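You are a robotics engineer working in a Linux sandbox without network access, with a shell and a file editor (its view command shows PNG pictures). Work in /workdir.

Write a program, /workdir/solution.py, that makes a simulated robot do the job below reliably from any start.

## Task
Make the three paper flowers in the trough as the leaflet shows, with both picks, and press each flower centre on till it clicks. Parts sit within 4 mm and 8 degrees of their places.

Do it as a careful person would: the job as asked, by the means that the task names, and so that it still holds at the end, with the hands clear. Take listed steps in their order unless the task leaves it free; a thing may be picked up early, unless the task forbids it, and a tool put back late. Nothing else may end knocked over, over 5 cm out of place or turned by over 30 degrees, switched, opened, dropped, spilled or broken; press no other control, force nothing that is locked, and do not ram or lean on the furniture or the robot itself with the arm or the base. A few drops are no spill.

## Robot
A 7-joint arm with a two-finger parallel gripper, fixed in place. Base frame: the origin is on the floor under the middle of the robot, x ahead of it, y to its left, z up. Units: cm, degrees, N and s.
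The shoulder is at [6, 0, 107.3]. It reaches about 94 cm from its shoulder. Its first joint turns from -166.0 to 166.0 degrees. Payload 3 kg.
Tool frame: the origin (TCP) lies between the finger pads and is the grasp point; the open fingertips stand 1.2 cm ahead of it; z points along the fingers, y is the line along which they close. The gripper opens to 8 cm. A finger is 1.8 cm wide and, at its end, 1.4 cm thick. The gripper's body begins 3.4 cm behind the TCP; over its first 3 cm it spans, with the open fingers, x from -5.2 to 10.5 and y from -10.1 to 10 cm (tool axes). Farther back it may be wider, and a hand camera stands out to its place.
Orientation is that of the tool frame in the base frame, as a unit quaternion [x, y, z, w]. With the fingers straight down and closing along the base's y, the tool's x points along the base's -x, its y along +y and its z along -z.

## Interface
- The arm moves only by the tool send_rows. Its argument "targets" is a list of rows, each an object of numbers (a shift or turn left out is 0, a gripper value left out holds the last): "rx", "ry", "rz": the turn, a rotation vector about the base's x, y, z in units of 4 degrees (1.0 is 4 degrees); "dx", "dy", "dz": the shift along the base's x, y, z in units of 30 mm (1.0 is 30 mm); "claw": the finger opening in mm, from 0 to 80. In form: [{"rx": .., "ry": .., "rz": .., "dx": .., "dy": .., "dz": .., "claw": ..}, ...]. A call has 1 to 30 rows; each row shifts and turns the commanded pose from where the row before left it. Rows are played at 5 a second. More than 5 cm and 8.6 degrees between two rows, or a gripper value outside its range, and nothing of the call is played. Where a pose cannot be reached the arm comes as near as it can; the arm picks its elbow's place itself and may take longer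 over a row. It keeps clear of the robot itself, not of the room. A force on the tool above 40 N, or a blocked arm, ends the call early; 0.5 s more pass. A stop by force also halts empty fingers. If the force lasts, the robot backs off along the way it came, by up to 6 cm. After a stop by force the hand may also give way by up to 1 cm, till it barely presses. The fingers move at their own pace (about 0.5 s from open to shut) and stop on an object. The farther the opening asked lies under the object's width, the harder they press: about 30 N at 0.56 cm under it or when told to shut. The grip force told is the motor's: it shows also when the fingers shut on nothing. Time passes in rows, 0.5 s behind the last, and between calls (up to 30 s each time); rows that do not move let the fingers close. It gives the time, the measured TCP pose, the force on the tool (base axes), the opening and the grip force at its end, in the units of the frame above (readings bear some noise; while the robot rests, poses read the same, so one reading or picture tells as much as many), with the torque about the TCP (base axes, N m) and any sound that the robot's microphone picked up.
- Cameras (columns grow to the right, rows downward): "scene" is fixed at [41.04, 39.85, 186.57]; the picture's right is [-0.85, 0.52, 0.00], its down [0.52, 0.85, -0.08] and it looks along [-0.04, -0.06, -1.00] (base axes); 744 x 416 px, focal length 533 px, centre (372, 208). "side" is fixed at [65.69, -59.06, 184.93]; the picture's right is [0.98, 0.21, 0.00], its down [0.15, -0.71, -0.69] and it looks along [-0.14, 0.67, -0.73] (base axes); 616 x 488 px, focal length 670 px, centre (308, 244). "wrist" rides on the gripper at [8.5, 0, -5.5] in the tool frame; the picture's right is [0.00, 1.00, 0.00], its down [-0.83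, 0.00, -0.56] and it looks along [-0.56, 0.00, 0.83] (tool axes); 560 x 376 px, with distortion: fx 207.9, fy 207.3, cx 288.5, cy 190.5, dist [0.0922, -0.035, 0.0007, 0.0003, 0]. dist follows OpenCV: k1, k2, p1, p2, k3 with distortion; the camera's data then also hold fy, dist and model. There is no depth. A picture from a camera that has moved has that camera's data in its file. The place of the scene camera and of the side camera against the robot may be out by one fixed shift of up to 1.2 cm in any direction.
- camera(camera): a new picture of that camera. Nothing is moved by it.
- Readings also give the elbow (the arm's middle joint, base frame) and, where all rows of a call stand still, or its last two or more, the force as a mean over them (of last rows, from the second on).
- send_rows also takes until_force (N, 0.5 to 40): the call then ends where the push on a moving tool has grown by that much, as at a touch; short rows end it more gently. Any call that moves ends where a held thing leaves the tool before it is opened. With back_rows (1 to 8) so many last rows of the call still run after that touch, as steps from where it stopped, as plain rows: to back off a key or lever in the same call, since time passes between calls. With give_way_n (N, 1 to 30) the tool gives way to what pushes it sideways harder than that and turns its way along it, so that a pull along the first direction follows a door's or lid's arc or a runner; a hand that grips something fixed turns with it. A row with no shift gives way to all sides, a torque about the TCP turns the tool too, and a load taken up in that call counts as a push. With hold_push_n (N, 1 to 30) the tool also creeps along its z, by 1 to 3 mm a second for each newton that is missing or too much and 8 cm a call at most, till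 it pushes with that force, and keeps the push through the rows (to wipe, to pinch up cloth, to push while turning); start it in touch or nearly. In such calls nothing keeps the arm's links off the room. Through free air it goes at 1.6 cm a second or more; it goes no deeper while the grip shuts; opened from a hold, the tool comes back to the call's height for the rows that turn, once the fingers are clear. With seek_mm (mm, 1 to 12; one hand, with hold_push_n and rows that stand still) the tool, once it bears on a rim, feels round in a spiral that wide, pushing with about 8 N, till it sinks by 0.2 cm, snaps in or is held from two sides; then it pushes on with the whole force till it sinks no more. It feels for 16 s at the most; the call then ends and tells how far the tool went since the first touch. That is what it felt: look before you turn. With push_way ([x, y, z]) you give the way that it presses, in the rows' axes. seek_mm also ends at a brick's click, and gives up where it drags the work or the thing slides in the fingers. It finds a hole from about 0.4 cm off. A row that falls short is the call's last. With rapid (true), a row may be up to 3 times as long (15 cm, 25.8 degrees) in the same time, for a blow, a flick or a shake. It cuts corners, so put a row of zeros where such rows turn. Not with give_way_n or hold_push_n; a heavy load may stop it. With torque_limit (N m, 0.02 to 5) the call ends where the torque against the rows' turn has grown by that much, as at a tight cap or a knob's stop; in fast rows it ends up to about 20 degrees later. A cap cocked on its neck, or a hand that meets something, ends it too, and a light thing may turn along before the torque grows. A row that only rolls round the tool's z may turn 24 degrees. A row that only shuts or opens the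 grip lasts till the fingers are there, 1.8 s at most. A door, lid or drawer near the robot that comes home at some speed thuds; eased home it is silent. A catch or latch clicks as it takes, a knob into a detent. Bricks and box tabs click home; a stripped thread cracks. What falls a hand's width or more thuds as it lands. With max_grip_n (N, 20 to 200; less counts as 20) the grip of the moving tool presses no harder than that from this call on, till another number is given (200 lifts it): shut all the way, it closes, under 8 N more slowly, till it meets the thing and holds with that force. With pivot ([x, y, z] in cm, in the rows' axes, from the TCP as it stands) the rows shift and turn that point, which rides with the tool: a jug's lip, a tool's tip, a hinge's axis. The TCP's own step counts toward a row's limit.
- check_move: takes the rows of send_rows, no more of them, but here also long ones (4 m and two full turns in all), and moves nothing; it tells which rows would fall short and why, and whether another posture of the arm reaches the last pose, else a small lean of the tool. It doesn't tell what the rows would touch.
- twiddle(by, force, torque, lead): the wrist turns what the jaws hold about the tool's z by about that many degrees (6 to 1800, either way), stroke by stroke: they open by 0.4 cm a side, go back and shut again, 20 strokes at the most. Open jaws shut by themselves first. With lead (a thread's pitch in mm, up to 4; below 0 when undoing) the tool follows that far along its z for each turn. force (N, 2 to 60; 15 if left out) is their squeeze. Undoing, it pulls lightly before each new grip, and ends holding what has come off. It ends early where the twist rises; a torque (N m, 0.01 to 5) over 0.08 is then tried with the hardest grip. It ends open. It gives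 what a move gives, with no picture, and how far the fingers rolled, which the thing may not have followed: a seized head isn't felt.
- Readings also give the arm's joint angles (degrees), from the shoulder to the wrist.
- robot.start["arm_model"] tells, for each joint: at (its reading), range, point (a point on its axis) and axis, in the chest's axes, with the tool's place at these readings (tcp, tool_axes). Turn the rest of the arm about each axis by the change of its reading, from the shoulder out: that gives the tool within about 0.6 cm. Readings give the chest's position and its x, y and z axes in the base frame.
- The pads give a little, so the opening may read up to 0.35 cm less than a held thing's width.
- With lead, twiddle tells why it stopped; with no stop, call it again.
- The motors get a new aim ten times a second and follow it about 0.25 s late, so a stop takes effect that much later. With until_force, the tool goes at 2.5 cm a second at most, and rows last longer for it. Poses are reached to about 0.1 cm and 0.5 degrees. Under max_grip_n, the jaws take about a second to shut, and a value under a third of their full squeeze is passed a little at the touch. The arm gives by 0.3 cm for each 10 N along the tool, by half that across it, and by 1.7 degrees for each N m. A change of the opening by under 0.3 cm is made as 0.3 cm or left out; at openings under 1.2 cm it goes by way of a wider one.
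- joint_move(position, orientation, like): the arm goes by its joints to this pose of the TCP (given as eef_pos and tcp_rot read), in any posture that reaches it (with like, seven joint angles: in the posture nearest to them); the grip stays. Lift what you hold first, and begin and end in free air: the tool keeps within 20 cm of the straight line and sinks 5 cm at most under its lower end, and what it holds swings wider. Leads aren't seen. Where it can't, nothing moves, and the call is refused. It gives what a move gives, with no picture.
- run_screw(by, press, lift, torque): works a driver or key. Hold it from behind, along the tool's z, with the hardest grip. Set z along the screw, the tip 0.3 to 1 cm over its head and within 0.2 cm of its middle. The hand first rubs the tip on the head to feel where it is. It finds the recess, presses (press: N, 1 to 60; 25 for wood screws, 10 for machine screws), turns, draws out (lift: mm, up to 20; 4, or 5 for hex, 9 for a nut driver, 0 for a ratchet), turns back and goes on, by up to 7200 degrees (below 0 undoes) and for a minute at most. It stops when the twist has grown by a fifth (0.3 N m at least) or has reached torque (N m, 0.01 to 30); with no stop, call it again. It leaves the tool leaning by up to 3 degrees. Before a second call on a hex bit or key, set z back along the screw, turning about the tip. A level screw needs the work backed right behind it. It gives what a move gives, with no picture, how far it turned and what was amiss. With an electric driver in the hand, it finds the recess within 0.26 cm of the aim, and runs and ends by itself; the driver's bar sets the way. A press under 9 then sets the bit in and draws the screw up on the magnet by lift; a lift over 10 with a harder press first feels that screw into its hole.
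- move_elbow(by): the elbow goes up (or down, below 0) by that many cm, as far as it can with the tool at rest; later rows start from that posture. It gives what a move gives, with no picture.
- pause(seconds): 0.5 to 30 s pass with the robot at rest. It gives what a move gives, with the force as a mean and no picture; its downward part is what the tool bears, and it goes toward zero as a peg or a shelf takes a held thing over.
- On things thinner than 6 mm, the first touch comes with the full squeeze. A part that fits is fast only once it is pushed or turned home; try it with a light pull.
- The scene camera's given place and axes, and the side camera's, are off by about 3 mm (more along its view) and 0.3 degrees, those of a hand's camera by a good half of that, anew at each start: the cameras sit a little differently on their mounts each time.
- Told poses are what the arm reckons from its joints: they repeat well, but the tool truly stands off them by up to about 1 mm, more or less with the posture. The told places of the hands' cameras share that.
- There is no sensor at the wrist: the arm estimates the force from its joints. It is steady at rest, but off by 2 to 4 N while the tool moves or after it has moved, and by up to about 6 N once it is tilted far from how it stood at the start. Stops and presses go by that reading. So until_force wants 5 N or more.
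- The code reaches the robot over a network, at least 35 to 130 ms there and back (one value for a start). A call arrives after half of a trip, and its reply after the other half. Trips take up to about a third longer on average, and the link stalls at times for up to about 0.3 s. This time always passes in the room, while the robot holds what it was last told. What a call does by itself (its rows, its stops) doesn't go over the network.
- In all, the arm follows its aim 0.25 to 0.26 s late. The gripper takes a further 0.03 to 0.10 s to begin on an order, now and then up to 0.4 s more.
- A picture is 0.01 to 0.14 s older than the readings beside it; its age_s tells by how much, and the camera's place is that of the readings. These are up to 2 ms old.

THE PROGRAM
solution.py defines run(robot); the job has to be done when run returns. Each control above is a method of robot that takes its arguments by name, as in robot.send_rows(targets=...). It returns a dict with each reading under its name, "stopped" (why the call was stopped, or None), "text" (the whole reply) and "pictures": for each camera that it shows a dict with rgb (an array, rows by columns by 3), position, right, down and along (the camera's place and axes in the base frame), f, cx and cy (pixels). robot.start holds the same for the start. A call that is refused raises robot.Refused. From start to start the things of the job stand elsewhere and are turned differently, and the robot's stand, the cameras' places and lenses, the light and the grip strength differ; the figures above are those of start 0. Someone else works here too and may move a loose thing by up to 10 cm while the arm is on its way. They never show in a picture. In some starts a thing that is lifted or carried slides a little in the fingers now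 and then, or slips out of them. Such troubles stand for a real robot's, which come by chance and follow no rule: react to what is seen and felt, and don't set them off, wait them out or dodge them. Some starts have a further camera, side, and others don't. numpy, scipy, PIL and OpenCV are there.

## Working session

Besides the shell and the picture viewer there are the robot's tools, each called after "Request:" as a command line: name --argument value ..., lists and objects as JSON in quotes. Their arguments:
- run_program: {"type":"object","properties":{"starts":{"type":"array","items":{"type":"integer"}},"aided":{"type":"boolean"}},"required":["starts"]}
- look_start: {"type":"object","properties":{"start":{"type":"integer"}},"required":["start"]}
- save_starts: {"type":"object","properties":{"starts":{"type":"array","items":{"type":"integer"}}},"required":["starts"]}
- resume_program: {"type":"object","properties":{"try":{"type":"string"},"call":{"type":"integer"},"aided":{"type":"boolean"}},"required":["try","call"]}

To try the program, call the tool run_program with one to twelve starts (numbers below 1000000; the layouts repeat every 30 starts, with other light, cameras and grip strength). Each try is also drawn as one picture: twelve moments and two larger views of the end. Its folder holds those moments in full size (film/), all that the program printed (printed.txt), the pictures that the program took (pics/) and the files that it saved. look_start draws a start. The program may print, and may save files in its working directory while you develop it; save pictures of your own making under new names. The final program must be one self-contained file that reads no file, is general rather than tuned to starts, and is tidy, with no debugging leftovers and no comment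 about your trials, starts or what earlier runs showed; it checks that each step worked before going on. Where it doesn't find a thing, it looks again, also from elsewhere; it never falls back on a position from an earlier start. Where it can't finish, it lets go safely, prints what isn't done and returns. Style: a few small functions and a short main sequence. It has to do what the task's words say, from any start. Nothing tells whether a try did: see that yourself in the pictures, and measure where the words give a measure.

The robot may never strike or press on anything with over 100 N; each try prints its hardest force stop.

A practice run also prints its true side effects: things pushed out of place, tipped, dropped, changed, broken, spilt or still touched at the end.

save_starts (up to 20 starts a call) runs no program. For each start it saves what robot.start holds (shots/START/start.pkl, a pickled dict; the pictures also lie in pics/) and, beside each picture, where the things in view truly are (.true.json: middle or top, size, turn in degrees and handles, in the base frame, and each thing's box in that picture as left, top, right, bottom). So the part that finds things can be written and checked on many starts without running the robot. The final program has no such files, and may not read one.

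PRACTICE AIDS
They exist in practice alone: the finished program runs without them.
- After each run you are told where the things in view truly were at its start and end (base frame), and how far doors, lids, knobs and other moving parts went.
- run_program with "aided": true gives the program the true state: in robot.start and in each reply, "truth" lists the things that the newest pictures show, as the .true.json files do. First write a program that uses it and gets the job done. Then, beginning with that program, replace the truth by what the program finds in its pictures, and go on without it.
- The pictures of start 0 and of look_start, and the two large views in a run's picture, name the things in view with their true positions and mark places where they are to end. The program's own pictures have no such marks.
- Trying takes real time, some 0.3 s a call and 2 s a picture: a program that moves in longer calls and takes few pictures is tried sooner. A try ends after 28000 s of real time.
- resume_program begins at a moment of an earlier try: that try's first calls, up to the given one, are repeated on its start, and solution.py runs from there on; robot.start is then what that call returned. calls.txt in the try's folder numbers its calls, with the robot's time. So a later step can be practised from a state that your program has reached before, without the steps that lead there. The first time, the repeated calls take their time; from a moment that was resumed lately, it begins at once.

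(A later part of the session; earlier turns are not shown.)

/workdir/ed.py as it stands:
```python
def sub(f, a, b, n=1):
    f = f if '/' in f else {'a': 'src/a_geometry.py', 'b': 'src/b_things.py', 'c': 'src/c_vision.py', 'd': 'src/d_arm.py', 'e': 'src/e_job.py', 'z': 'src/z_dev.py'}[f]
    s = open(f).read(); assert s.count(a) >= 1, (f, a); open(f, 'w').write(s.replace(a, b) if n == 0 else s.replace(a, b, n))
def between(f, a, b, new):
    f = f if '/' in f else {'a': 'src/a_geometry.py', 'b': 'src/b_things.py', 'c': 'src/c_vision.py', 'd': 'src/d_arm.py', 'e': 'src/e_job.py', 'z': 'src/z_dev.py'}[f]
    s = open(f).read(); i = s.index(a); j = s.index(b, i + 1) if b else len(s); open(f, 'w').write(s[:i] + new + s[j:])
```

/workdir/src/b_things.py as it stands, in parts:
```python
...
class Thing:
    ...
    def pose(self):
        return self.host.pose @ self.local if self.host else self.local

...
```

```bash
cd /workdir && cat src/a_geometry.py src/b_things.py src/d_arm.py
```

```text
"""Makes the three paper flowers and sets both picks, as the leaflet shows.

Every thing has a small model of convex pieces. Its pose is found by fitting the model's outline to
the wrist camera's pictures: on the table, in the hand and in its place. Units are cm and degrees.
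"""
import copy
import itertools

import cv2
import numpy as np
from numpy.linalg import inv, norm
from scipy.spatial.transform import Rotation

TABLE, TRAY_FLOOR, PEG_TOP, OVER_ALL = 75.0, 75.5, 76.3, 90.5
SHOULDER = np.array([6.0, 0.0, 107.3])


class Trouble(Exception):
    """A step did not work out."""


# ---------------------------------------------------------------- poses (4 x 4 matrices)

def shift(x=0.0, y=0.0, z=0.0):
    pose = np.eye(4)
    pose[:3, 3] = x, y, z
    return pose


def turn(x=0.0, y=0.0, z=0.0):
    pose = np.eye(4)
    pose[:3, :3] = Rotation.from_rotvec([x, y, z], degrees=True).as_matrix()
    return pose


def turn_of(pose):
    return Rotation.from_matrix(pose[:3, :3]).as_rotvec(degrees=True)


def carry(pose, points):
    return np.asarray(points) @ pose[:3, :3].T + pose[:3, 3]


def placed_at(pose, position):
    return shift(*(position - pose[:3, 3])) @ pose


def bearing(vector):
    return np.degrees(np.arctan2(vector[1], vector[0]))


def tilt_of(pose):
    return np.degrees(np.arccos(np.clip(pose[2, 2], -1, 1)))


def level(pose):
    return shift(*pose[:3, 3]) @ turn(z=bearing(pose[:3, 0]))


def hand_at(position, heading, lean=0.0):
    """Fingers down, the camera looking along the heading, the fingers tipped that way by lean."""
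    return shift(*position) @ turn(z=heading) @ turn(y=180 - lean)


# ---------------------------------------------------------------- shapes (lists of convex pieces)

def box(xs, ys, zs):
    return np.array([(x, y, z) for x in xs for y in ys for z in zs], float)


def lathe(*profile):
    a = np.linspace(0, 2 * np.pi, 24, endpoint=False)
    return np.vstack([np.c_[r * np.cos(a), r * np.sin(a), np.full(len(a), z)] for r, z in profile])


def spun(piece, count):
    return [carry(turn(z=360 * k / count), piece) for k in range(count)]


def bounds(pieces):
    return np.array([box(*zip(piece.min(0), piece.max(0))) for piece in pieces])


def pick_shape(*lobes):
    heads = [np.array([(x, y, z) for x, z in lobe for y in (-0.15, 0.15)]) for lobe in lobes]
    return [box((-0.4, 0.4), (-0.15, 0.15), (0, 4))] + [piece for head in heads for piece in spun(head, 2)]


def stem_shape(length):
    return [lathe((0.3, 0), (0.45, 0.15), (0.45, 4)), lathe((0.35, 4), (0.35, length - 2.4)),
            lathe((0.24, length - 2.4), (0.24, length - 0.18), (0.12, length))]


def leaf_shape():
    rib = (0.6, 0.2, 0.33), (1.07, 0.7, 0.46), (1.85, 0.75, 0.68), (2.83, 0, 0.95)
    blade = np.vstack([box((x,), (-y, y), (z - 0.1, z)) for x, y, z in rib])
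    return [lathe((0.7, 0), (0.7, 0.9))] + spun(blade, 2)


def ring_shape(petals, radius, height, tip_length, half_width):
    a = np.linspace(-np.pi / 2, np.pi / 2, 11)
    x, y = np.r_[radius - tip_length * (1 - np.cos(a)), 0.5, 0.5], np.r_[half_width * np.sin(a), -0.3, 0.3]
    z = 0.1 + (height - 0.1) * ((np.hypot(x, y) - 0.5) / (radius - 0.5)) ** 1.4
    return [lathe((0.6, 0), (0.6, 0.8))] + spun(np.r_[np.c_[x, y, z], np.c_[x, y, z - 0.06]], petals)


def hand_shape(gap):
    """Both fingers, the hand's body, the camera with its stalk, and the wrist, in the tool frame."""
    y = gap / 2
    tip = box((-0.92, 0.92), (y, y + 1.4), (-0.7, 1.15))
    link = np.r_[box((-0.92, 0.92), (y + 0.8, y + 1.9), (-0.5,)), box((-1.2, 1.2), (y + 0.8, y + 2.9), (-3.4,))]
    return spun(tip, 2) + spun(link, 2) + [
        box((-2.3, 2.3), (-10.2, 10.2), (-3.4, -5)), box((-3.3, 3.3), (-10.2, 10.2), (-5, -12)),
        box((-5.3, 0), (-4.5, 4.5), (-3.6, -12)), box((7.2, 11.6), (-2.3, 2.3), (-4.6, -9.5)),
        box((0, 11), (-2, 2), (-6.2, -12)), box((-6.5, 6.5), (-6.5, 6.5), (-11, -30))]


TABLE_TOP, FLOOR = box((-300, 300), (-300, 300), (0, TABLE)), box((-12.8, 12.8), (-14.8, 14.8), (0, 0.5))
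PEGS = np.array([box((-0.55, 0.55), (-0.55, 0.55), (0.5, 2)) + (x, y, 0) for x in (-8.5, 0, 8.5) for y in (-8.5, 0, 8.5)])

# Hue with its tolerance, and the ranges of saturation and brightness, with the table taken as white.
COLOURS = {
    'red': (0, 9, .4, .8, .35, 1.15), 'teal': (186, 12, .3, .75, .3, 1.15), 'green': (100, 9, .28, .65, .3, 1.1),
    'light green': (84, 9, .3, .65, .5, 1.25), 'dark green': (135, 16, .22, .65, .15, .65),
    'light brown': (22, 7, .3, .62, .35, .9), 'pink': (331, 14, .18, .55, .55, 1.35),
    'yellow': (50, 7, .36, .8, .5, 1.35), 'blue': (211, 8, .3, .65, .5, 1.4), 'white': (230, 999, 0, .06, .8, 1.4),
    'orange': (28, 7, .5, .85, .5, 1.3), 'purple': (265, 10, .3, .65, .3, 1.15), 'brown': (15, 8, .24, .55, .15, .68),
    'cream': (50, 14, .07, .24, .36, 1.35), 'clay': (18, 6, .27, .62, .55, 1.2), 'soil': (40, 7, .11, .26, .6, 1.1),
    'dark': (0, 999, 0, 1, 0, .5), 'wood': (36, 6, .26, .55, .45, 1.1), 'slate': (223, 18, .11, .28, .4, .95),
    'grey': (0, 999, 0, .07, .38, 1.4), 'print': (0, 999, .24, .8, .4, 1.1)}


# How a lying part may be taken: the places along it, the hand's turns and rolls, the fingertips' depth under its axis.
WHEN_LYING = {'pick': ((5.05,), (0, 180), (0,), 0.22), 'stem': ((5.2, 6.5, 8.2, 1.5), (0, 180), (0, 4, -4), 0.38),
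              'centre': ((0.7,), range(0, 360, 30), (0,), 0.6)}


class Thing:
    """Something on the table. Its pose is kept relative to its host, once it sits in or on one."""

    def __init__(self, name, colours, pieces, turns, solid=None, marks=None):
        self.name, self.colours, self.pieces, self.turns, self.marks = name, colours, pieces, turns, marks
        self.solid = bounds(solid or pieces)
        corners = np.vstack(pieces)
        self.middle, self.size = (corners.min(0) + corners.max(0)) / 2, np.ptp(corners, axis=0)
        self.host = self.local = self.home = self.last_place = None

    @property
    def pose(self):
        return self.host.pose @ self.local if self.host else self.local

    def put(self, pose, host=None):
        self.host, self.local = host, inv(host.pose) @ pose if host else pose
        if pose is not None:
            self.last_place = pose[:3, 3]

    def holds(self, point):
        """Tells whether the point is over it."""
        return (abs(carry(inv(self.pose), point) - self.middle) < self.size / 2)[:2].all()

    def spins(self):
        """The turns about its axis that leave it looking the same (a round thing has turns = 0)."""
        return [turn(z=angle) for angle in np.arange(0, 360, 360 / (self.turns or 24))]


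class Part(Thing):
    """A piece of the kit: where it goes (seat, in its base's frame) and how the jaws take it."""

    def __init__(self, kind, colour, pieces, turns, base, seat, depth, grip_height, width, grip_turn=0):
        super().__init__(f'{colour} {kind}', [colour], pieces, turns)
        self.kind, self.base, self.seat, self.depth = kind, base, seat, depth
        self.grip, self.width = shift(z=grip_height) @ turn(z=grip_turn), width
        self.angle, self.offset, self.taken, self.misses = 0.0, 0.0, False, 0
        self.offsets = itertools.cycle((0.12, -0.12, 0, 0.22, -0.22))
        if colour == 'cream':
            self.colours += ['white']

    def rests(self):
        """The ways it can rest on the table: a list of standing poses and, if it can topple, one of lying poses."""
        groups = [[turn(z=angle) for angle in range(0, 360 // (self.turns or 360), 12)]]
        if self.kind in WHEN_LYING:
            groups.append([shift(z=self.size[1] / 2) @ turn(z=angle) @ turn(x=90) for angle in range(0, 360, 12)])
        return [[shift(z=TABLE + 0.25) @ rest for rest in group] for group in groups]

    def grasps(self):
        """Poses of the hand on the part, in groups that hold it alike, each group with a cost."""
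        pose = self.pose
        if tilt_of(pose) > 50 and self.kind in WHEN_LYING:
            places, sides, rolls, depth = WHEN_LYING[self.kind]
            for roll, place, side, lean in itertools.product(rolls, places, sides, (-43, -35, 22, 12, 0)):
                corner = carry(pose, (0, 0, place)) - (0, 0, depth - 0.03 * abs(roll))
                hand = hand_at(corner, bearing(pose[:3, 2]) + side, lean) @ turn(roll)
                cost = 0.4 * places.index(place) + abs(roll) / 4 + 6 * (side % 90 > 0)
                yield cost, [hand @ shift(-0.92 * np.sign(lean), 0, -1.15)]
            return
        leans, offsets = (0, 7, -7, 14, -14, 21, -21, 28, -32), [(0, 0, 0)]
        if self.kind == 'stem':
            leans += (35,)
        if self.kind in ('leaves', 'ring'):
            offsets += [(0, 0, 0.4)] + [(0, y, 0.65) for y in (0, 0.5, -0.5) if self.kind == 'leaves']
        if self.kind == 'centre':
            leans, offsets = leans + (-43,), [(0, y, z) for z in (0, 0.35) for y in (0, 0.35, -0.35)]
        for lean, offset, side in itertools.product(leans, offsets, (90, -90)):
            grip = self.grip @ hand_at(offset, side, lean)
            yield 2 * norm(offset), [pose @ spin @ grip for spin in self.spins()]


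def make_trough():
    holes = [lathe((0.44, 4.47)) + (x, 0.6, 0) for x in (-7.5, 0, 7.5)]
    slots = [box((x - 0.47, x + 0.47), (-2.16, -1.84), (4.47,)) for x in (-3.75, 3.75)]
    body = box((-11.62, 11.62), (-3.94, 3.94), (0, 4.83))
    return Thing('trough', ['clay', 'soil'], [body], 1, marks=holes + slots)


def make_tray():
    rims = spun(box((12.8, 13.5), (-15.5, 15.5), (0, 1)), 2) + spun(box((-13.5, 13.5), (14.8, 15.5), (0, 1)), 2)
    return Thing('tray', ['slate'], [box((-13.4, 13.4), (-15.4, 15.4), (0, 1))], 2, solid=rims)


def make_racks():
    """The two racks, in their tray's frame, and the places where a stem or a pick can stand in them."""
    racks = Thing('racks', ['wood'], [box((-7.5, 11.5), (-10.5, -7.5), (0.5, 2.5)),
                                      box((-4.25, 8.75), (-1.3, 1.3), (0.5, 1.9))], 1)
    racks.places = {'stem': [shift(x, -9, 0.5) for x in (-4.5, 2, 8.5)], 'pick': [shift(x, 0, 0.5) for x in (-1.5, 6)]}
    return racks


def make_leaflet():
    """It is found by its large coloured panel. Its y axis runs up the sheet."""
    panel, sheet = box((0.8, 19), (2.2, 8.4), (0,)), box((-21, 21), (0, 31), (-4, 0))
    return Thing('leaflet', ['print'], [panel], 1, solid=[sheet])


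def make_parts(trough):
    """The leaflet's steps, in its order."""
    heart = pick_shape([(0, 3.4), (.45, 3.74), (.99, 4.27), (1.28, 4.94), (1.09, 5.53), (.52, 5.72), (0, 5.22)])
    butterfly = pick_shape([(0, 4), (.91, 4.49), (1.4, 5.17), (1.13, 5.72), (.57, 5.56), (0, 4.9)],
                           [(0, 3.7), (.86, 3.43), (1.19, 3.75), (.91, 4.49), (0, 4.5)])
    parts = [Part('pick', 'red', heart, 2, trough, shift(-3.75, -2, 2.1), 2.5, 5.5, 2.6),
             Part('pick', 'teal', butterfly, 2, trough, shift(3.75, -2, 2.1), 2.5, 5.5, 2.8)]
    stems = [Part('stem', colour, stem_shape(length), 0, trough, shift(x, 0.6, 2.1), 2.5, length - 2.4, 0.7)
             for colour, x, length in (('light green', -7.5, 8.8), ('dark green', 0, 11.8), ('light brown', 7.5, 10.3))]
    parts += sorted(stems, key=lambda stem: -stem.size[2])
    parts += [Part('leaves', 'green', leaf_shape(), 2, stem, shift(z=4) @ turn(z=20), stem.size[2] - 4, 0.9, 1.4, 90)
              for stem in stems]
    large = ('pink', 6, 5.6, .85, 1.18), ('yellow', 10, 5.6, .81, .69), ('blue', 5, 5.42, .82, 1.31)
    small = ('white', 6, 4, .54, .79), ('orange', 8, 4, .57, .62), ('purple', 5, 3.87, .57, .89)
    for rings, radius, height, depth in (large, 2.8, 1.16, 2.4), (small, 2, 1.05, 1.6):
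        for stem, (colour, petals, width, *outline) in zip(stems, rings):
            ring = Part('ring', colour, ring_shape(petals, radius, height, *outline), petals, stem,
                        shift(z=stem.size[2] - depth), depth, 1.3, width)
            ring.grip = shift(x=(radius - width / 2) * (petals % 2)) @ ring.grip
            parts.append(ring)
    dome = [lathe((0.8, 0), (0.8, 1.25), (0.72, 1.41), (0.4, 1.53), (0, 1.6))]
    return parts + [Part('centre', colour, dome, 0, stem, shift(z=stem.size[2] - 0.8), 0.8, 1.5, 1.6)
                    for stem, colour in zip(stems, ('yellow', 'brown', 'cream'))]


# ---------------------------------------------------------------- moving

def raised(pose, height):
    return shift(z=height) @ pose


def heading_of(pose):
    """Where the hand's camera looks, unwrapped into the range that the wrist can turn through."""
    away = bearing(pose[:3, 3] - SHOULDER)
    return away + (bearing(pose[:3, 1]) - 90 - away + 140) % 360 - 140


def path(start, end, step=3.0):
    """Poses that ease from start to end, rolling the way that the wrist allows."""
    swing, way = heading_of(end) - heading_of(start), end[:3, 3] - start[:3, 3]
    rest = turn_of(end @ inv(start @ turn(z=-swing)))
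    count = int(max(norm(way) / step, (abs(swing) + norm(rest)) / 5)) + 1
    return [placed_at(turn(*(t * rest)) @ start @ turn(z=-t * swing), start[:3, 3] + t * way)
            for t in (1 - np.cos(np.linspace(0, np.pi, count + 1)[1:])) / 2]


def strain(pose):
    """How awkward the arm finds a pose, by its stretch, its wrist's twist and the lean. Under 1.3 is easy."""
    away, along = pose[:3, 3] - SHOULDER, pose[:3, 2]
    outward = away * [1, 1, 0] - along * (away[:2] @ along[:2])
    stretch = norm(away - 20.7 * along - 8.8 * outward / norm(outward))
    lean = 180 - tilt_of(pose)
    twist = abs(heading_of(pose) - bearing(away) - 40) + min(lean, 25)
    return twist / 200 + 0.06 * max(twist - 110, 0) + max(stretch - 68, 0) ** 2 + 0.04 * lean


def clearance(boxes, others):
    """The least gap between two sets of boxes, each given by its eight corners (below 0 where they overlap)."""
    def gaps(first, second):
        axes = first[:, [4, 2, 1]] - first[:, :1]
        axes /= norm(axes, axis=2, keepdims=True)
        own, other = np.einsum('iak,ick->iac', axes, first), np.einsum('iak,jck->ijac', axes, second)
        return np.maximum(other.min(3) - own.max(2)[:, None], own.min(2)[:, None] - other.max(3)).max(2)
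    return np.maximum(gaps(boxes, others), gaps(others, boxes).T).min()


class Arm:
    """Moves the robot. aim is the pose last commanded, pose the one measured."""

    def __init__(self, robot):
        self.robot, self.mount_error, self.whites, self.clicked = robot, np.zeros(3), [], False
        self.take(robot.start, True)

    def take(self, reply, stopped):
        self.reply, self.gap = reply, reply['finger_gap']
        self.pose = shift(*reply['eef_pos'])
        self.pose[:3, :3] = Rotation.from_quat(reply['tcp_rot']).as_matrix()
        if stopped:
            self.aim = self.pose

    def rows_to(self, poses):
        """Rows through these poses, rounded as the robot rounds them, and the pose at which they end."""
        rows, aim = [], self.aim
        for pose in poses:
            step, swing = (pose - aim)[:3, 3].round(2), turn_of(pose @ inv(aim)).round(1)
            rows.append(dict(zip(('dx', 'dy', 'dz', 'rx', 'ry', 'rz'), np.r_[step / 3, swing / 4].tolist())))
            aim = placed_at(turn(*swing) @ aim, aim[:3, 3] + step)
        return rows, aim

    def reaches(self, pose):
        """Tells whether the arm can come down to this pose from above. The robot is asked where in doubt."""
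        over = raised(pose, max(OVER_ALL + 4 - pose[2, 3], 0))
        if max(strain(pose), strain(over)) < 1.3:
            return True
        poses = path(self.aim, over)
        rows = self.rows_to(poses[::len(poses) // 20 + 1] + [over, pose, raised(pose, -0.5)])[0]
        return 'would fall short' not in self.robot.check_move(targets=rows)

    def play(self, poses, gap=None, **options):
        """Sends rows through these poses; tells whether all were played."""
        for first in range(0, len(poses), 30):
            rows, self.aim = self.rows_to(poses[first:first + 30])
            if gap is not None:
                rows[0]['claw'] = float(np.clip(10 * gap, 0, 80))
            reply = self.robot.send_rows(targets=rows, **options)
            self.take(reply, reply['stopped'])
            self.clicked |= 'snap' in reply['text'] or 'click' in reply['text']
            note('rows', self, len(rows), gap, options)
            if reply['stopped']:
                return False
        return True

    def go(self, pose, gap=None, step=3.0, **options):
        """Moves through free air."""
        for _ in range(4):
            played = self.play(path(self.aim, pose, step), gap, **options)
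            if played and norm((self.pose - pose)[:3, 3]) < 0.6:
                return
            if not played and 'left the tool' not in self.reply['stopped']:
                raise Trouble('the hand met something')
            self.aim = self.pose
        raise Trouble('a pose is out of reach')

    def settle(self, pose):
        """Spirals in on a nearby pose, which frees the joints' friction and lands closer than a straight move."""
        spiral = [shift(*(0.025 * k * np.array([np.cos(2.1 * k), np.sin(2.1 * k)]))) @ pose for k in range(8, -1, -1)]
        for _ in range(3):
            if self.play(path(self.aim, pose)[:-1] + spiral) and norm((self.pose - pose)[:3, 3]) < 0.1:
                break
            self.aim = self.pose

    def jaws(self, gap, force=20):
        self.play([self.aim], gap, max_grip_n=force)

    def swing_to(self, pose):
        away = bearing(pose[:3, 3] - SHOULDER)
        self.take(self.robot.joint_move(position=pose[:3, 3].tolist(), like=[away, -30, 0, 140, 0, 65, away],
                                        orientation=Rotation.from_matrix(pose[:3, :3]).as_quat().tolist()), True)

    def look(self):
        view = View(self.robot.camera(camera='wrist')['pictures']['wrist'], self.gap, self.mount_error, self.whites)
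        self.whites.append(view.white)
        return view
```

```bash
cd /workdir && cat src/c_vision.py src/z_dev.py tmp/e_drop2.py; cat build.sh exp.sh
```

```text
# ---------------------------------------------------------------- seeing

MOUNT = shift(8.5, 0, -5.47) @ turn(y=-34) @ turn(z=90)
FLAT = (1, 1, 0.05, 0.1, 0.1, 15)
CLOSE = (5, 3, 2, 1.5)


def sample(image, uv):
    uv = np.float32(uv)
    return cv2.remap(np.float32(image), uv[..., 0], uv[..., 1], cv2.INTER_LINEAR, borderMode=cv2.BORDER_REPLICATE)


def grown(mask, pixels):
    return cv2.dilate(np.uint8(mask), cv2.getStructuringElement(cv2.MORPH_ELLIPSE, (2 * pixels + 1,) * 2)) > 0


def filled(polygons, size):
    mask = np.zeros(size, np.uint8)
    for uv in polygons:
        cv2.fillConvexPoly(mask, np.int32(cv2.convexHull(np.float32(uv)) * 16), 1, shift=4)
    return mask > 0


def white_of(pixels, earlier):
    """The colour of the table, which is the brightest of the greys. It is kept near what earlier pictures gave."""
    usual = np.median(earlier, axis=0) if earlier else np.ones(3)
    greyness = (pixels / usual).min(1) / (pixels / usual).max(1)
    greys = pixels[(greyness > (0.91 if earlier else 0.78)) | (pixels.min(1) > 235)]
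    if len(greys) < 100:
        return usual
    white = np.median(greys[greys[:, 1] >= np.percentile(greys[:, 1], 55)], axis=0) / usual
    return usual * np.clip(white / white[1], 0.97, 1.03) * max(white[1], 0.85) if earlier else white


class View:
    """A wrist picture, straightened and colour-balanced, with the poses of the camera and the tool."""

    def __init__(self, picture, gap, mount_error, whites=()):
        told = shift(*picture['position'])
        told[:3, :3] = np.transpose([picture['right'], picture['down'], picture['along']])
        self.tool = told @ inv(MOUNT)
        self.camera = self.tool @ shift(*mount_error) @ MOUNT
        self.lens = np.array([[picture['f'], 0, picture['cx']], [0, picture['fy'], picture['cy']], [0, 0, 1]])
        self.size = picture['rgb'].shape[:2]
        maps = cv2.initUndistortRectifyMap(self.lens, np.array(picture['dist']), None, self.lens, self.size[::-1], 5)
        rgb = cv2.remap(np.float32(picture['rgb']), *maps, cv2.INTER_CUBIC).clip(1)
        self.hidden = grown(rgb.max(2) <= 1, 3) | grown(self.silhouette(hand_shape(gap)[:5], self.tool), 2)
        self.hidden[[0, -1]] = self.hidden[:, [0, -1]] = True
        self.white = white_of(rgb[~self.hidden], whites)
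        self.rgb = np.float32(rgb / self.white)
        self.hsv = cv2.cvtColor(cv2.GaussianBlur(self.rgb, (0, 0), 0.7), cv2.COLOR_RGB2HSV)
        self.likenesses = {}

    def from_tool(self):
        """The same picture, for measuring in the tool frame. In the hand's shadow white looks grey."""
        view = copy.copy(self)
        view.camera, view.likenesses = inv(self.tool) @ self.camera, {'white': self.likeness(['grey'])}
        return view

    def hiding(self, mask):
        view = copy.copy(self)
        view.hidden = self.hidden | grown(mask, 2)
        return view

    def project(self, points):
        p = carry(inv(self.camera), points)
        return (p[..., :2] / np.maximum(p[..., 2:], 1)) @ self.lens[:2, :2] + self.lens[:2, 2]

    def at_height(self, uv, z):
        ray = self.camera[:3, :3] @ inv(self.lens) @ [*uv, 1]
        return self.camera[:3, 3] + ray * (z - self.camera[2, 3]) / min(ray[2], -0.05)

    def scale(self, point):
        """Pixels for each cm at that point."""
        return self.lens[0, 0] / max(carry(inv(self.camera), point)[2], 4)

    def silhouette(self, pieces, pose):
        return filled([self.project(carry(pose, piece)) for piece in pieces], self.size)

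    def likeness(self, colours):
        """How well each pixel matches one of these colours, from 0 to 1."""
        for colour in set(colours) - set(self.likenesses):
            hue, tolerance, s0, s1, v0, v1 = COLOURS[colour]
            h, s, v = cv2.split(self.hsv)
            off = [((h - hue + 180) % 360 - 180) / tolerance, (s - s.clip(s0, s1)) / (0.012 + 0.16 * s0),
                   (v - v.clip(v0, v1)) / 0.1]
            self.likenesses[colour] = np.exp(-np.square(off).sum(0) / 2)
        return np.max([self.likenesses[colour] for colour in colours], axis=0)


def outline(view, pieces, pose, above):
    """Points along the visible outline, in the base frame, with their outward normals in the picture."""
    points, normals = [], []
    for piece in pieces:
        corners = carry(pose, piece)
        uv = view.project(corners)
        a = cv2.convexHull(np.float32(uv), returnPoints=False)[:, 0]
        b = np.roll(a, -1)
        length = norm(uv[b] - uv[a], axis=1) + 1e-9
        steps = np.interp(np.arange(0, length.sum(), 2), np.r_[0, length.cumsum()], np.arange(len(a) + 1))
        k = steps.astype(int) % len(a)
        points.append(corners[a[k]] + (steps % 1)[:, None] * (corners[b[k]] - corners[a[k]]))
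        normals.append((uv[b] - uv[a])[k, ::-1] * [1, -1] / length[k, None])
    points, normals = np.vstack(points), np.vstack(normals)
    uv = view.project(points)[None]
    covered = sample(view.silhouette(pieces, pose), uv + 2 * normals)[0] + 9 * sample(view.hidden, uv)[0]
    free = (covered < 0.5) & (carry(inv(pose), points)[:, 2] > above)
    return points[free], normals[free]


def find_edges(view, colours, uv, normals, reach):
    """How far along each normal the thing's colour ends, in pixels, and how clear that edge is."""
    t = np.arange(-reach - 2.5, reach + 2.6, 0.5)
    at = uv[:, None] + normals[:, None] * t[:, None]
    aside = 0.8 * normals[:, None, ::-1] * [1, -1]
    rgb = sum(sample(view.rgb, at + k * aside) for k in (-1, 0, 1)) / 3
    step = norm(rgb[:, 4:] - rgb[:, :-4], axis=2)[:, 2:-2]
    like = sample(view.likeness(colours), at)
    worth = (step * like[:, :-8] * (1 - 0.7 * like[:, 8:]))[:, 1:-1] * (1 - 0.5 * (t[5:-5] / reach) ** 2)
    worth *= (step[:, 1:-1] >= step[:, :-2]) & (step[:, 1:-1] >= step[:, 2:])
    i, k = np.arange(len(uv)), worth.argmax(1)
    a, b, c = step[i, k], step[i, k + 1], step[i, k + 2]
    return t[5:-5][k] + np.clip((c - a) / (8 * b - 4 * a - 4 * c + 1e-9), -0.5, 0.5), np.minimum(worth[i, k] / 0.05, 1)


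def fit(thing, pose, views, spread, frame=None, above=-9, reaches=(8, 5, 3, 2, 1.5)):
    """Moves the pose till its outline lies on the edges seen; gives it and the share of the outline that does.

    spread is how far the pose may be off along and about the axes of frame. What lies lower on the thing
    than above is not used. A seventh unknown takes up how much blur widens the outline.
    """
    frame = shift(*pose[:3, 3]) if frame is None else frame
    stiffness = np.diag(1 / np.r_[spread[:3], np.radians(spread[3:]), 0.25] ** 2)
    layers = [(thing.pieces, thing.colours)] + ([(thing.marks, ['dark'])] if thing.marks else [])
    change, moved = np.zeros(7), pose
    for reach in reaches:
        slopes, misses, clear = [np.zeros((0, 7))], [[]], [[]]
        for view, (pieces, colours) in itertools.product(views, layers):
            points, normals = outline(view, pieces, moved, above)
            if len(points):
                miss, clearness = find_edges(view, colours, view.project(points), normals, reach)
                p = carry(inv(view.camera), points)
                pull = np.c_[normals, -(normals * p[:, :2]).sum(1) / p[:, 2]] * view.lens[0, 0] / p[:, 2:]
                pull = pull @ view.camera[:3, :3].T @ frame[:3, :3]
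                slopes.append(np.c_[pull, np.cross(carry(inv(frame), points) - change[:3], pull), np.ones(len(p))])
                misses.append(miss - change[6])
                clear.append(clearness)
        slopes, misses, clear = map(np.concatenate, (slopes, misses, clear))
        step = np.zeros(7)
        for softness in reach, reach / 2, reach / 3:
            weighted = slopes.T * clear / (1 + ((misses - slopes @ step) / softness) ** 2) ** 2
            step = np.linalg.solve(weighted @ slopes + stiffness, weighted @ misses - stiffness @ change)
        change += step
        moved = frame @ shift(*change[:3]) @ turn(*np.degrees(change[3:6])) @ inv(frame) @ pose
    return moved, np.sum(clear * (abs(misses - slopes @ step) < 1)) / max(len(clear), 10)


def best_fit(thing, poses, views, spread, enough=0.8, favour=0.0, **options):
    """The fit from the first of these poses, unless that is not good enough and another is better by favour."""
    first = fit(thing, poses[0], views, spread, **options)
    others = [fit(thing, pose, views, spread, **options) for pose in poses[1:] if first[1] < enough]
    return max([first] + [other for other in others if other[1] > first[1] + favour], key=lambda result: result[1])


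def fit_resting(thing, pose, views, spread, reaches=(8, 5, 3, 2), **options):
    """A fit for a thing whose height is known about as well as pictures tell it: each of the two counts half."""
    known = fit(thing, pose, views, (*spread[:2], 0.002, *spread[3:]), reaches=reaches, **options)[0]
    free, share = fit(thing, known, views, spread, reaches=(2, 1.5, 1.5), **options)
    return placed_at(free, (known + free)[:3, 3] / 2), share


def seen_share(view, thing, pose, above=-9):
    return fit(thing, pose, [view], (0.05,) * 6, above=above, reaches=(2, 1.5))[1]


def slide(view, thing, pose, radius, ignore=False):
    """Shifts the pose sideways to where its silhouette best covers the thing's colour; gives a score too."""
    middle = carry(pose, thing.middle)
    polygons = [view.project(carry(pose, piece)) for piece in thing.pieces]
    band, reach = int(np.clip(0.6 * view.scale(middle), 3, 8)), int(radius * view.scale(middle)) + 1
    corner = np.floor(np.vstack(polygons).min(0)) - band - 1
    size = np.int32(np.vstack(polygons).max(0) - corner) + band + 2
    if size.max() > 900:
        return 0.0, pose
    inside = filled([uv - corner for uv in polygons], size[::-1])
    around = grown(inside, band) & ~grown(inside, 1)
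    like = np.float32(np.where(view.hidden | ignore, 0.2, view.likeness(thing.colours)))
    window = cv2.warpAffine(like, np.c_[np.eye(2), reach - corner], size + 2 * reach, borderValue=0.2)
    scores = cv2.matchTemplate(window, np.float32(inside / max(inside.sum(), 1) - around / around.sum()), cv2.TM_CCORR)
    _, score, _, best = cv2.minMaxLoc(scores)
    return score, shift(*(view.at_height(view.project(middle) + best - reach, middle[2]) - middle)) @ pose


def merit(view, thing, pose, share, ignore=False):
    """How well the thing matches at this pose, by its edges, its colour and its dark marks: 0 to 1."""
    score = share * slide(view, thing, pose, 0, ignore)[0]
    if thing.marks:
        spots = view.project(carry(pose, [mark.mean(0) for mark in thing.marks]))
        score *= np.clip(1.4 - 1.2 * sample(view.hsv[..., 2], spots[None]).mean(), 0.1, 1)
    return score


def find(view, thing, rests, near, radius, spread, ignore=False):
    """The best match within radius of near, for the thing resting in one of these ways: (merit, pose)."""
    height = np.mean([carry(rest, thing.middle)[2] for rest in rests])
    blur = max(np.sort(thing.size)[1] * view.scale([*near[:2], height]) / 3, 1.5)
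    like = np.float32(view.likeness(thing.colours) * ~(view.hidden | ignore))
    blobs = cv2.GaussianBlur(like, (0, 0), blur) - 0.7 * cv2.GaussianBlur(like, (0, 0), 2.5 * blur)
    peaks = np.argwhere((blobs == cv2.dilate(blobs, np.ones((int(3 * blur),) * 2))) & (blobs > 0.03))
    spots = [view.at_height((u, v), height) for v, u in sorted(peaks, key=lambda peak: -blobs[tuple(peak)])]
    matches = []
    for spot in [spot for spot in spots if norm(spot[:2] - near[:2]) < radius][:8]:
        for reach in thing.size.max() / 2, thing.size.max() / 5:
            poses = [shift(*(spot - carry(rest, thing.middle))[:2]) @ rest for rest in rests]
            tries = sorted((slide(view, thing, pose, reach, ignore) for pose in poses), key=lambda t: -t[0])
            spot = carry(tries[0][1], thing.middle)
        matches += tries[:2]
    results = [(0.0, None)]
    for _, pose in sorted(matches, key=lambda match: -match[0])[:6]:
        pose, share = fit(thing, pose, [view], spread)
        results.append((merit(view, thing, pose, share, ignore), pose))
    return max(results, key=lambda result: result[0])


def locate(part, views, near, radius):
    """The best match for a part that may stand or lie at any height, from two pictures: (merit, pose)."""
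    tilt, results = 1 if part.kind == 'centre' else 10, [(0.0, None)]
    for view, rests, colours in itertools.product(views, part.rests(), {(part.colours[0],), tuple(part.colours)}):
        thing = Thing(part.name, colours, part.pieces, part.turns)
        pose = find(view, thing, rests, near, radius, FLAT)[1]
        if pose is not None:
            middle = carry(pose, part.middle)
            poses = [shift(*(view.at_height(view.project(middle), middle[2] + z) - middle)) @ pose
                     for z in np.arange(0, 5, 0.8)]
            pose, share = best_fit(part, poses, views, (1, 1, 1, tilt, tilt, 15), frame=shift(*middle))
            if carry(pose, np.vstack(part.pieces))[:, 2].min() > TABLE - 0.6 and norm(middle - SHOULDER) < 100:
                results.append((np.mean([merit(other, thing, pose, share) for other in views]), pose))
    return max(results, key=lambda result: result[0])


def find_trays(view):
    """The poses of the trays, each begun from the rectangle round a large slate-coloured patch."""
    mask = cv2.morphologyEx(np.uint8((view.likeness(['slate']) > 0.4) & ~view.hidden), cv2.MORPH_OPEN, np.ones((3, 3)))
    borders = cv2.findContours(mask, cv2.RETR_EXTERNAL, cv2.CHAIN_APPROX_SIMPLE)[0]
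    boxes = [cv2.minAreaRect(np.float32([view.at_height(uv, TABLE + 0.9)[:2] for uv in border[:, 0]]))
             for border in borders if cv2.contourArea(border) > 900]
    tray, poses = make_tray(), []
    for middle, _, angle in [rectangle for rectangle in boxes if 18 < min(rectangle[1]) and max(rectangle[1]) < 36]:
        starts = [shift(*middle, TABLE) @ turn(z=angle + spin) @ shift(x, y)
                  for x, y in ((0, 0), (0, 2), (0, -2), (2, 0), (-2, 0)) for spin in (0, 90)]
        pose, share = best_fit(tray, starts, [view], FLAT)
        note('tray', share, pose)
        poses += [level(pose)] * int(share > 0.55)
    return poses


def mount_error(view, gap):
    """How far the camera sits off its told place, from where it sees the dark fingertips."""
    tips = Thing('fingertips', ['dark'], spun(box((-0.96, 0.96), (gap / 2, gap / 2 + 0.88), (-0.46, 0.9)), 2), 2)
    view.hidden = view.silhouette([box((-0.9, 0.9), (-gap / 2 - 0.1, gap / 2 + 0.1), (-0.4, 0.85))], view.tool)
    pose, share = fit(tips, view.tool, [view], (0.3,) * 3 + (0.01,) * 3, view.tool, reaches=(10, 7, 5, 3, 2, 1.5))
    return -(inv(view.tool) @ pose)[:3, 3], share




# ---- development only
import time, pickle
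np.set_printoptions(suppress=True, linewidth=200, precision=2)
LOG = open('log.txt', 'w'); STATE = dict(n=0, calls=0, pics=0, job=None, truth=[])
def say(*a): print(*a, file=LOG, flush=True)
def brief(p): return 'None' if p is None else f'{p[:3, 3]} yaw {bearing(p[:3, 0]):.1f} tilt {tilt_of(p):.1f}'
def picture(name, view, items, crop=True):
    im = cv2.resize(np.uint8((view.rgb * 200).clip(0, 255))[..., ::-1], None, fx=2, fy=2, interpolation=cv2.INTER_CUBIC).copy()
    for thing, pose in items:
        if pose is None: continue
        for pcs in [thing.pieces] + ([thing.marks] if thing.marks else []):
            for u in view.project(outline(view, pcs, pose, -9)[0]) * 2 + .5: cv2.circle(im, (int(round(u[0])), int(round(u[1]))), 0, (0, 0, 255), -1)
    cv2.imwrite(f"d{STATE['pics']:03d}_{name}.jpg", im, [cv2.IMWRITE_JPEG_QUALITY, 88])
def truth_of(thing, pose):
    key = {'ring': 'petal', 'leaves': 'leaf', 'racks': 'zz'}.get(thing.name.split()[-1], thing.name.split()[-1])
    if pose is None: return ''
    mid = carry(pose, thing.middle)
    c = [t for t in STATE['truth'] if key in t['name']]
    if not c: return ''
    t = min(c, key=lambda t: norm(np.array(t['centre']) - mid))
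    if norm(np.array(t['centre']) - mid) > 3: return ''
    k = 360 / thing.turns if thing.turns else 1e-6
    return f"| err {mid - t['centre']} yaw {(bearing(pose[:3, 0]) - t['yaw'] + k / 2) % k - k / 2:.1f} true tilt {t['tilt']}"
def note(what, *a):
    if what == 'rows':
        arm, n, gap, opt = a; r = arm.reply
        extra = [l[:110] for l in r['text'].split('\n') if not l.startswith(('clock', 'eef', 'tcp', 'contact', 'torque', 'finger_gap', 'gripper_f', 'joint', 'elbow', 'chest', 'mean'))]
        say(f"    #{STATE['calls']} t{r['clock']:.0f} n{n} {arm.pose[:3, 3]} h{heading_of(arm.pose):.0f} e{(arm.pose - arm.aim)[:3, 3]} F{r['contact_force']} gap {r['finger_gap']} {r['gripper_force']}", *extra, *[r['joint angles']] * any('reach' in e for e in extra))
    elif what == 'look': pass
    elif what == 'tray':
        if a[0] < .7: say('tray', f'{a[0]:.2f}', brief(a[1]))
    elif what == 'plan': say(f"#{STATE['calls']} PLAN", a[0].name, f'{a[1][0]:.2f}', None if a[1][1] is None else f'heading {heading_of(a[1][1]):.0f} lean {180 - tilt_of(a[1][1]):.0f}')
    elif what == 'table':
        j, v = a; T = [j.trough, j.rack_tray, j.peg_tray]
        picture('table', v, [(t, t.pose) for t in T]); say('table', *[brief(t.pose) for t in T], j.arm.mount_error)
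    elif what in ('trough', 'racks', 'leaflet'):
        j, v, s, p = a; t = getattr(j, what); say(f" p{STATE['pics']}", what, f'{s:.2f}', brief(p), truth_of(t, p))
        if what != 'racks' or s < .6: picture(what, v, [(t, p)])
    elif what in ('found', 'close', 'base', 'stem', 'check'):
        t, v, s, p = a; say(f" p{STATE['pics']}", what, t.name, f'{s:.2f}', brief(p), truth_of(t, p))
        j = STATE['job']
        if what in ('base', 'stem'): picture('place', v.hiding(v.hidden & False), [(t, p)] + ([(j.trough, j.trough.pose)] if what == 'stem' else []) + [(j.held, v.tool @ j.hold)] * (j.held is not None))
        elif what != 'found' or t.kind == 'centre': picture(what + '_' + t.name.replace(' ', '_'), v, [(t, p)])
    elif what == 'rest': say(f" p{STATE['pics']}", 'rest', a[0].name, f'{a[1]:.2f}', a[2][:3, 3], 'change', (a[2] - a[3])[:3, 3], truth_of(a[0], STATE['job'].arm.pose @ a[2]))
    elif what == 'held':
        t, v, s, h, old = a; say(f" p{STATE['pics']}", 'held', t.name, f'{s:.2f}', h[:3, 3], 'change', (h - old)[:3, 3], turn_of(h @ inv(old)), truth_of(t, v.tool @ h))
        picture('held', v, [(t, v.tool @ h)])
    else: say(what, *a)
class Spy:
    def __init__(s, robot): s.r, s.start, s.Refused = robot, robot.start, robot.Refused
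    def __getattr__(s, name):
        def call(**k):
            r = getattr(s.r, name)(**k); STATE['calls'] += 1; STATE['pics'] += name == 'camera'
            if r.get('truth'): STATE['truth'] = r['truth']
            return r
        return call
real_run, real_init = run, Job.__init__
def init(s, robot): real_init(s, robot); STATE['job'] = s
Job.__init__ = init
def run(robot):
    t = time.process_time()
    real_run(Spy(robot))
    print('calls', STATE['calls'], 'pics', STATE['pics'], 'cpu', round(time.process_time() - t), 'done', len(STATE['job'].done))

def real_run(robot):
    job = Job(robot); arm = job.arm
    rng = np.random.default_rng(int(abs(arm.pose[0,3])*1000 + abs(arm.pose[1,3])*100) + SEED)
    plan = dict(left=None); real_play = Arm.play
    def play(s, poses, gap=None, **o):
        if job.held is None or plan['left'] is None or not np.any([norm((p - s.aim)[:3, 3]) > 0.5 for p in poses]): return real_play(s, poses, gap, **o)
        if plan['left'] >= len(poses):
            plan['left'] -= len(poses); return real_play(s, poses, gap, **o)
        k = plan['left']; plan['left'] = None
        if k and not real_play(s, poses[:k], gap, **o): return False
        say('DROP', job.held.name, s.aim[:3, 3], '#', STATE['calls'], 'p', STATE['pics']); plan['did'] = s.aim[2, 3]
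        w = job.held.width
        ok = real_play(s, poses[k:k + 2], w + 0.6, **o); real_play(s, [s.aim], w + 0.6); real_play(s, [s.aim], max(w - 1.2, 0))
        return ok and (real_play(s, poses[k + 2:], None, **o) if poses[k + 2:] else True)
    Arm.play = play
    job.survey(); bad = []; out = []
    for part in job.parts:
        if part.base in bad: continue
        plan.update(left=int(rng.integers(3, 22)) if rng.random() < CHANCE.get(part.kind) else None, did=None)
        c = STATE['calls']
        try: job.mount(part); res = 'ok'
        except (Trouble, robot.Refused) as e:
            res = 'FAILED'; say('FAILED', part.name, e); plan['left'] = None
            if part.kind == 'leaves': part.put(part.base.pose @ part.seat, part.base); job.done.append(part)
            else: bad += [part] + [part.base] * (part.base is not job.trough)
            try: job.withdraw()
            except Trouble: break
        if plan['did'] or res != 'ok': out.append(f"{part.name} {plan['did'] or 0:.0f} {res} {STATE['calls'] - c}")
    job.withdraw(); print('; '.join(out))
real_print = print
def print(*a, **k):
    if not str(a[0]).startswith('Trying'): real_print(*a, **k)
SEED, CHANCE = 2, dict(pick=.6, stem=.25, leaves=.6, ring=.4, centre=.6)
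#!/bin/bash
cd /workdir
cat src/a_geometry.py src/b_things.py src/c_vision.py src/d_arm.py src/e_job.py > core.py
if [ "$1" = final ]; then grep -v '^ *note(' core.py > solution.py; else cat core.py src/z_dev.py > solution.py; fi
printf '\n\ndef note(*a): pass\n' >> core.py
python3 -m py_compile solution.py && wc -l solution.py
#!/bin/bash
# usage: exp.sh file : core + dev logging + experiment's own run()
cd /workdir; ./build.sh >/dev/null; cat $1 >> solution.py; python3 -m py_compile solution.py
```

```bash
cd /workdir && python3 - <<'E'
from ed import sub
sub('e', "start = self.racks.pose[:3, 3] if part.last_place is None", "start = self.rack_tray.pose[:3, 3] if part.last_place is None")
E
sed -n 255,263p src/e_job.py; ./exp.sh tmp/e_drop2.py
```

```text
            on_peg = score > 0.3 and norm(PEGS.mean(1) - carry(inv(self.peg_tray.pose), pose[:3, 3]), axis=1).min() < 1.5
            part.put(level(pose) if on_peg else None)
            ignore |= self.mask(view, [part]) if part.kind == 'leaves' else False

    def find_astray(self, part, point, masked):
        """Looks for a part that stands or lies free near this point, from above and then from close by."""
        def views_of(place, height):
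            views = [self.look_at(place, height, swing) for swing in (-35, 35)]
            return [view.hiding(self.mask(view, masked)) for view in views]
```

Request:
run_program --starts '[1]' --aided true

```text
start 1: the program ran to its end; ended at 5095 s after 3450 calls; force stops 0; side effects: none; picture: runs/053_start1/film.png
truly, at the start (base frame, cm): flower trough middle [48.9, 38.6, 77.4], turned -129.0 degrees; short stem middle [74.5, 27.7, 79.9], turned -41.0 degrees; leaf pair middle [25.1, 51.4, 76.7], turned -49.0 degrees; large petal ring middle [29.6, 70.3, 76.9], turned -39.0 degrees; small petal ring middle [30.5, 58.0, 76.8], turned -39.0 degrees; long stem middle [79.3, 23.4, 81.4], turned -41.0 degrees; leaf pair middle [18.6, 56.8, 76.7], turned -34.0 degrees; large petal ring middle [23.0, 75.7, 76.9], turned -39.0 degrees; small petal ring middle [23.9, 63.4, 76.8], turned -39.0 degrees; medium stem middle [69.6, 32.0, 80.6], turned -41.0 degrees; leaf pair middle [12.0, 62.1, 76.7], turned -19.0 degrees; large petal ring middle [36.3, 64.9, 76.9], turned -39.0 degrees; small petal ring middle [17.4, 68.7, 76.8], turned -39.0 degrees; heart pick middle [71.1, 18.7, 78.3], turned -41.0 degrees; butterfly pick middle [65.5, 23.6, 78.3], turned -41.0 degrees; flower centre middle [80.3, 14.2, 76.3], turned 88.0 degrees
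truly, at the end (base frame, cm): flower trough middle [48.9, 38.6, 77.4], turned -129.0 degrees; short stem middle [54.1, 44.1, 81.5], turned -24.0 degrees; leaf pair middle [44.6, 32.4, 81.5], turned -109.0 degrees; large petal ring middle [54.1, 44.1, 83.9], turned -69.0 degrees; small petal ring middle [54.1, 44.1, 84.7], turned -69.0 degrees; long stem middle [49.3, 38.3, 83.0], turned -35.0 degrees; leaf pair middle [54.0, 44.0, 81.5], turned -108.0 degrees; large petal ring middle [49.3, 38.3, 86.9], turned -93.0 degrees; small petal ring middle [49.3, 38.3, 87.7], turned -85.0 degrees; medium stem middle [44.6, 32.5, 82.2], turned -30.0 degrees; leaf pair middle [49.3, 38.2, 81.5], turned -108.0 degrees; large petal ring middle [44.6, 32.4, 85.4], turned -129.0 degrees; small petal ring middle [44.6, 32.4, 86.2], turned -57.0 degrees; heart pick middle [49.7, 42.8, 79.9], turned 51.0 degrees; butterfly pick middle [44.9, 37.0, 79.9], turned 51.0 degrees; flower centre middle [54.1, 44.1, 85.9], turned -70.0 degrees
red pick 84 ok 67; teal pick 85 ok 68; green leaves 92 ok 160; green leaves 81 ok 101; yellow ring 81 ok 122; orange ring 81 ok 95; purple ring 81 ok 85; yellow centre 81 ok 279; brown centre 92 FAILED 1088; cream centre 92 ok 772
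calls 3450 pics 758 cpu 2061 done 16
```

```bash
cd /workdir && ls runs | tail -3 && grep -n "DROP\|FAILED\|TROUBLE" runs/053_start1/log.txt | tail -40
```

```text
052_start8
052_start9
053_start1
27:DROP red pick [71.18 18.6  84.35] # 22 p 8
35:TROUBLE the red pick is not in the hand
116:DROP teal pick [63.95 24.52 84.7 ] # 90 p 26
124:TROUBLE the teal pick is not in the hand
350:DROP green leaves [43.03 46.96 91.7 ] # 308 p 72
357:TROUBLE the green leaves is not in the hand
460:DROP green leaves [37.97 45.51 80.9 ] # 420 p 92
468:TROUBLE the green leaves is not in the hand
808:DROP yellow ring [24.48 73.56 81.25] # 924 p 154
816:TROUBLE the yellow ring is not in the hand
881:TROUBLE the yellow ring did not go on
1047:TROUBLE the white ring did not go on
1114:DROP orange ring [36.07 51.29 81.24] # 1146 p 212
1121:TROUBLE the orange ring is not in the hand
1186:TROUBLE the orange ring did not go on
1243:DROP purple ring [17.46 68.63 80.88] # 1249 p 238
1251:TROUBLE the purple ring is not in the hand
1334:TROUBLE the yellow centre is no longer where it was
1364:DROP yellow centre [73.75 24.8  81.05] # 1358 p 268
1372:TROUBLE the yellow centre is not in the hand
1545:DROP brown centre [49.38 38.16 92.43] # 1619 p 308
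1551:TROUBLE the brown centre is not in the hand
1659:TROUBLE no room to take the brown centre
1750:TROUBLE no room to take the brown centre
1834:TROUBLE no room to take the brown centre
1911:TROUBLE no room to take the brown centre
2002:TROUBLE no room to take the brown centre
2086:TROUBLE no room to take the brown centre
2177:TROUBLE no room to take the brown centre
2246:TROUBLE the brown centre is no longer where it was
2276:TROUBLE the brown centre is no longer where it was
2397:TROUBLE no room to take the brown centre
2488:TROUBLE no room to take the brown centre
2579:TROUBLE no room to take the brown centre
2580:FAILED brown centre the brown centre could not be set
2607:DROP cream centre [53.58 30.18 92.39] # 2715 p 674
2614:TROUBLE the cream centre is not in the hand
2684:TROUBLE no room to take the cream centre
2710:TROUBLE no room to take the cream centre
```

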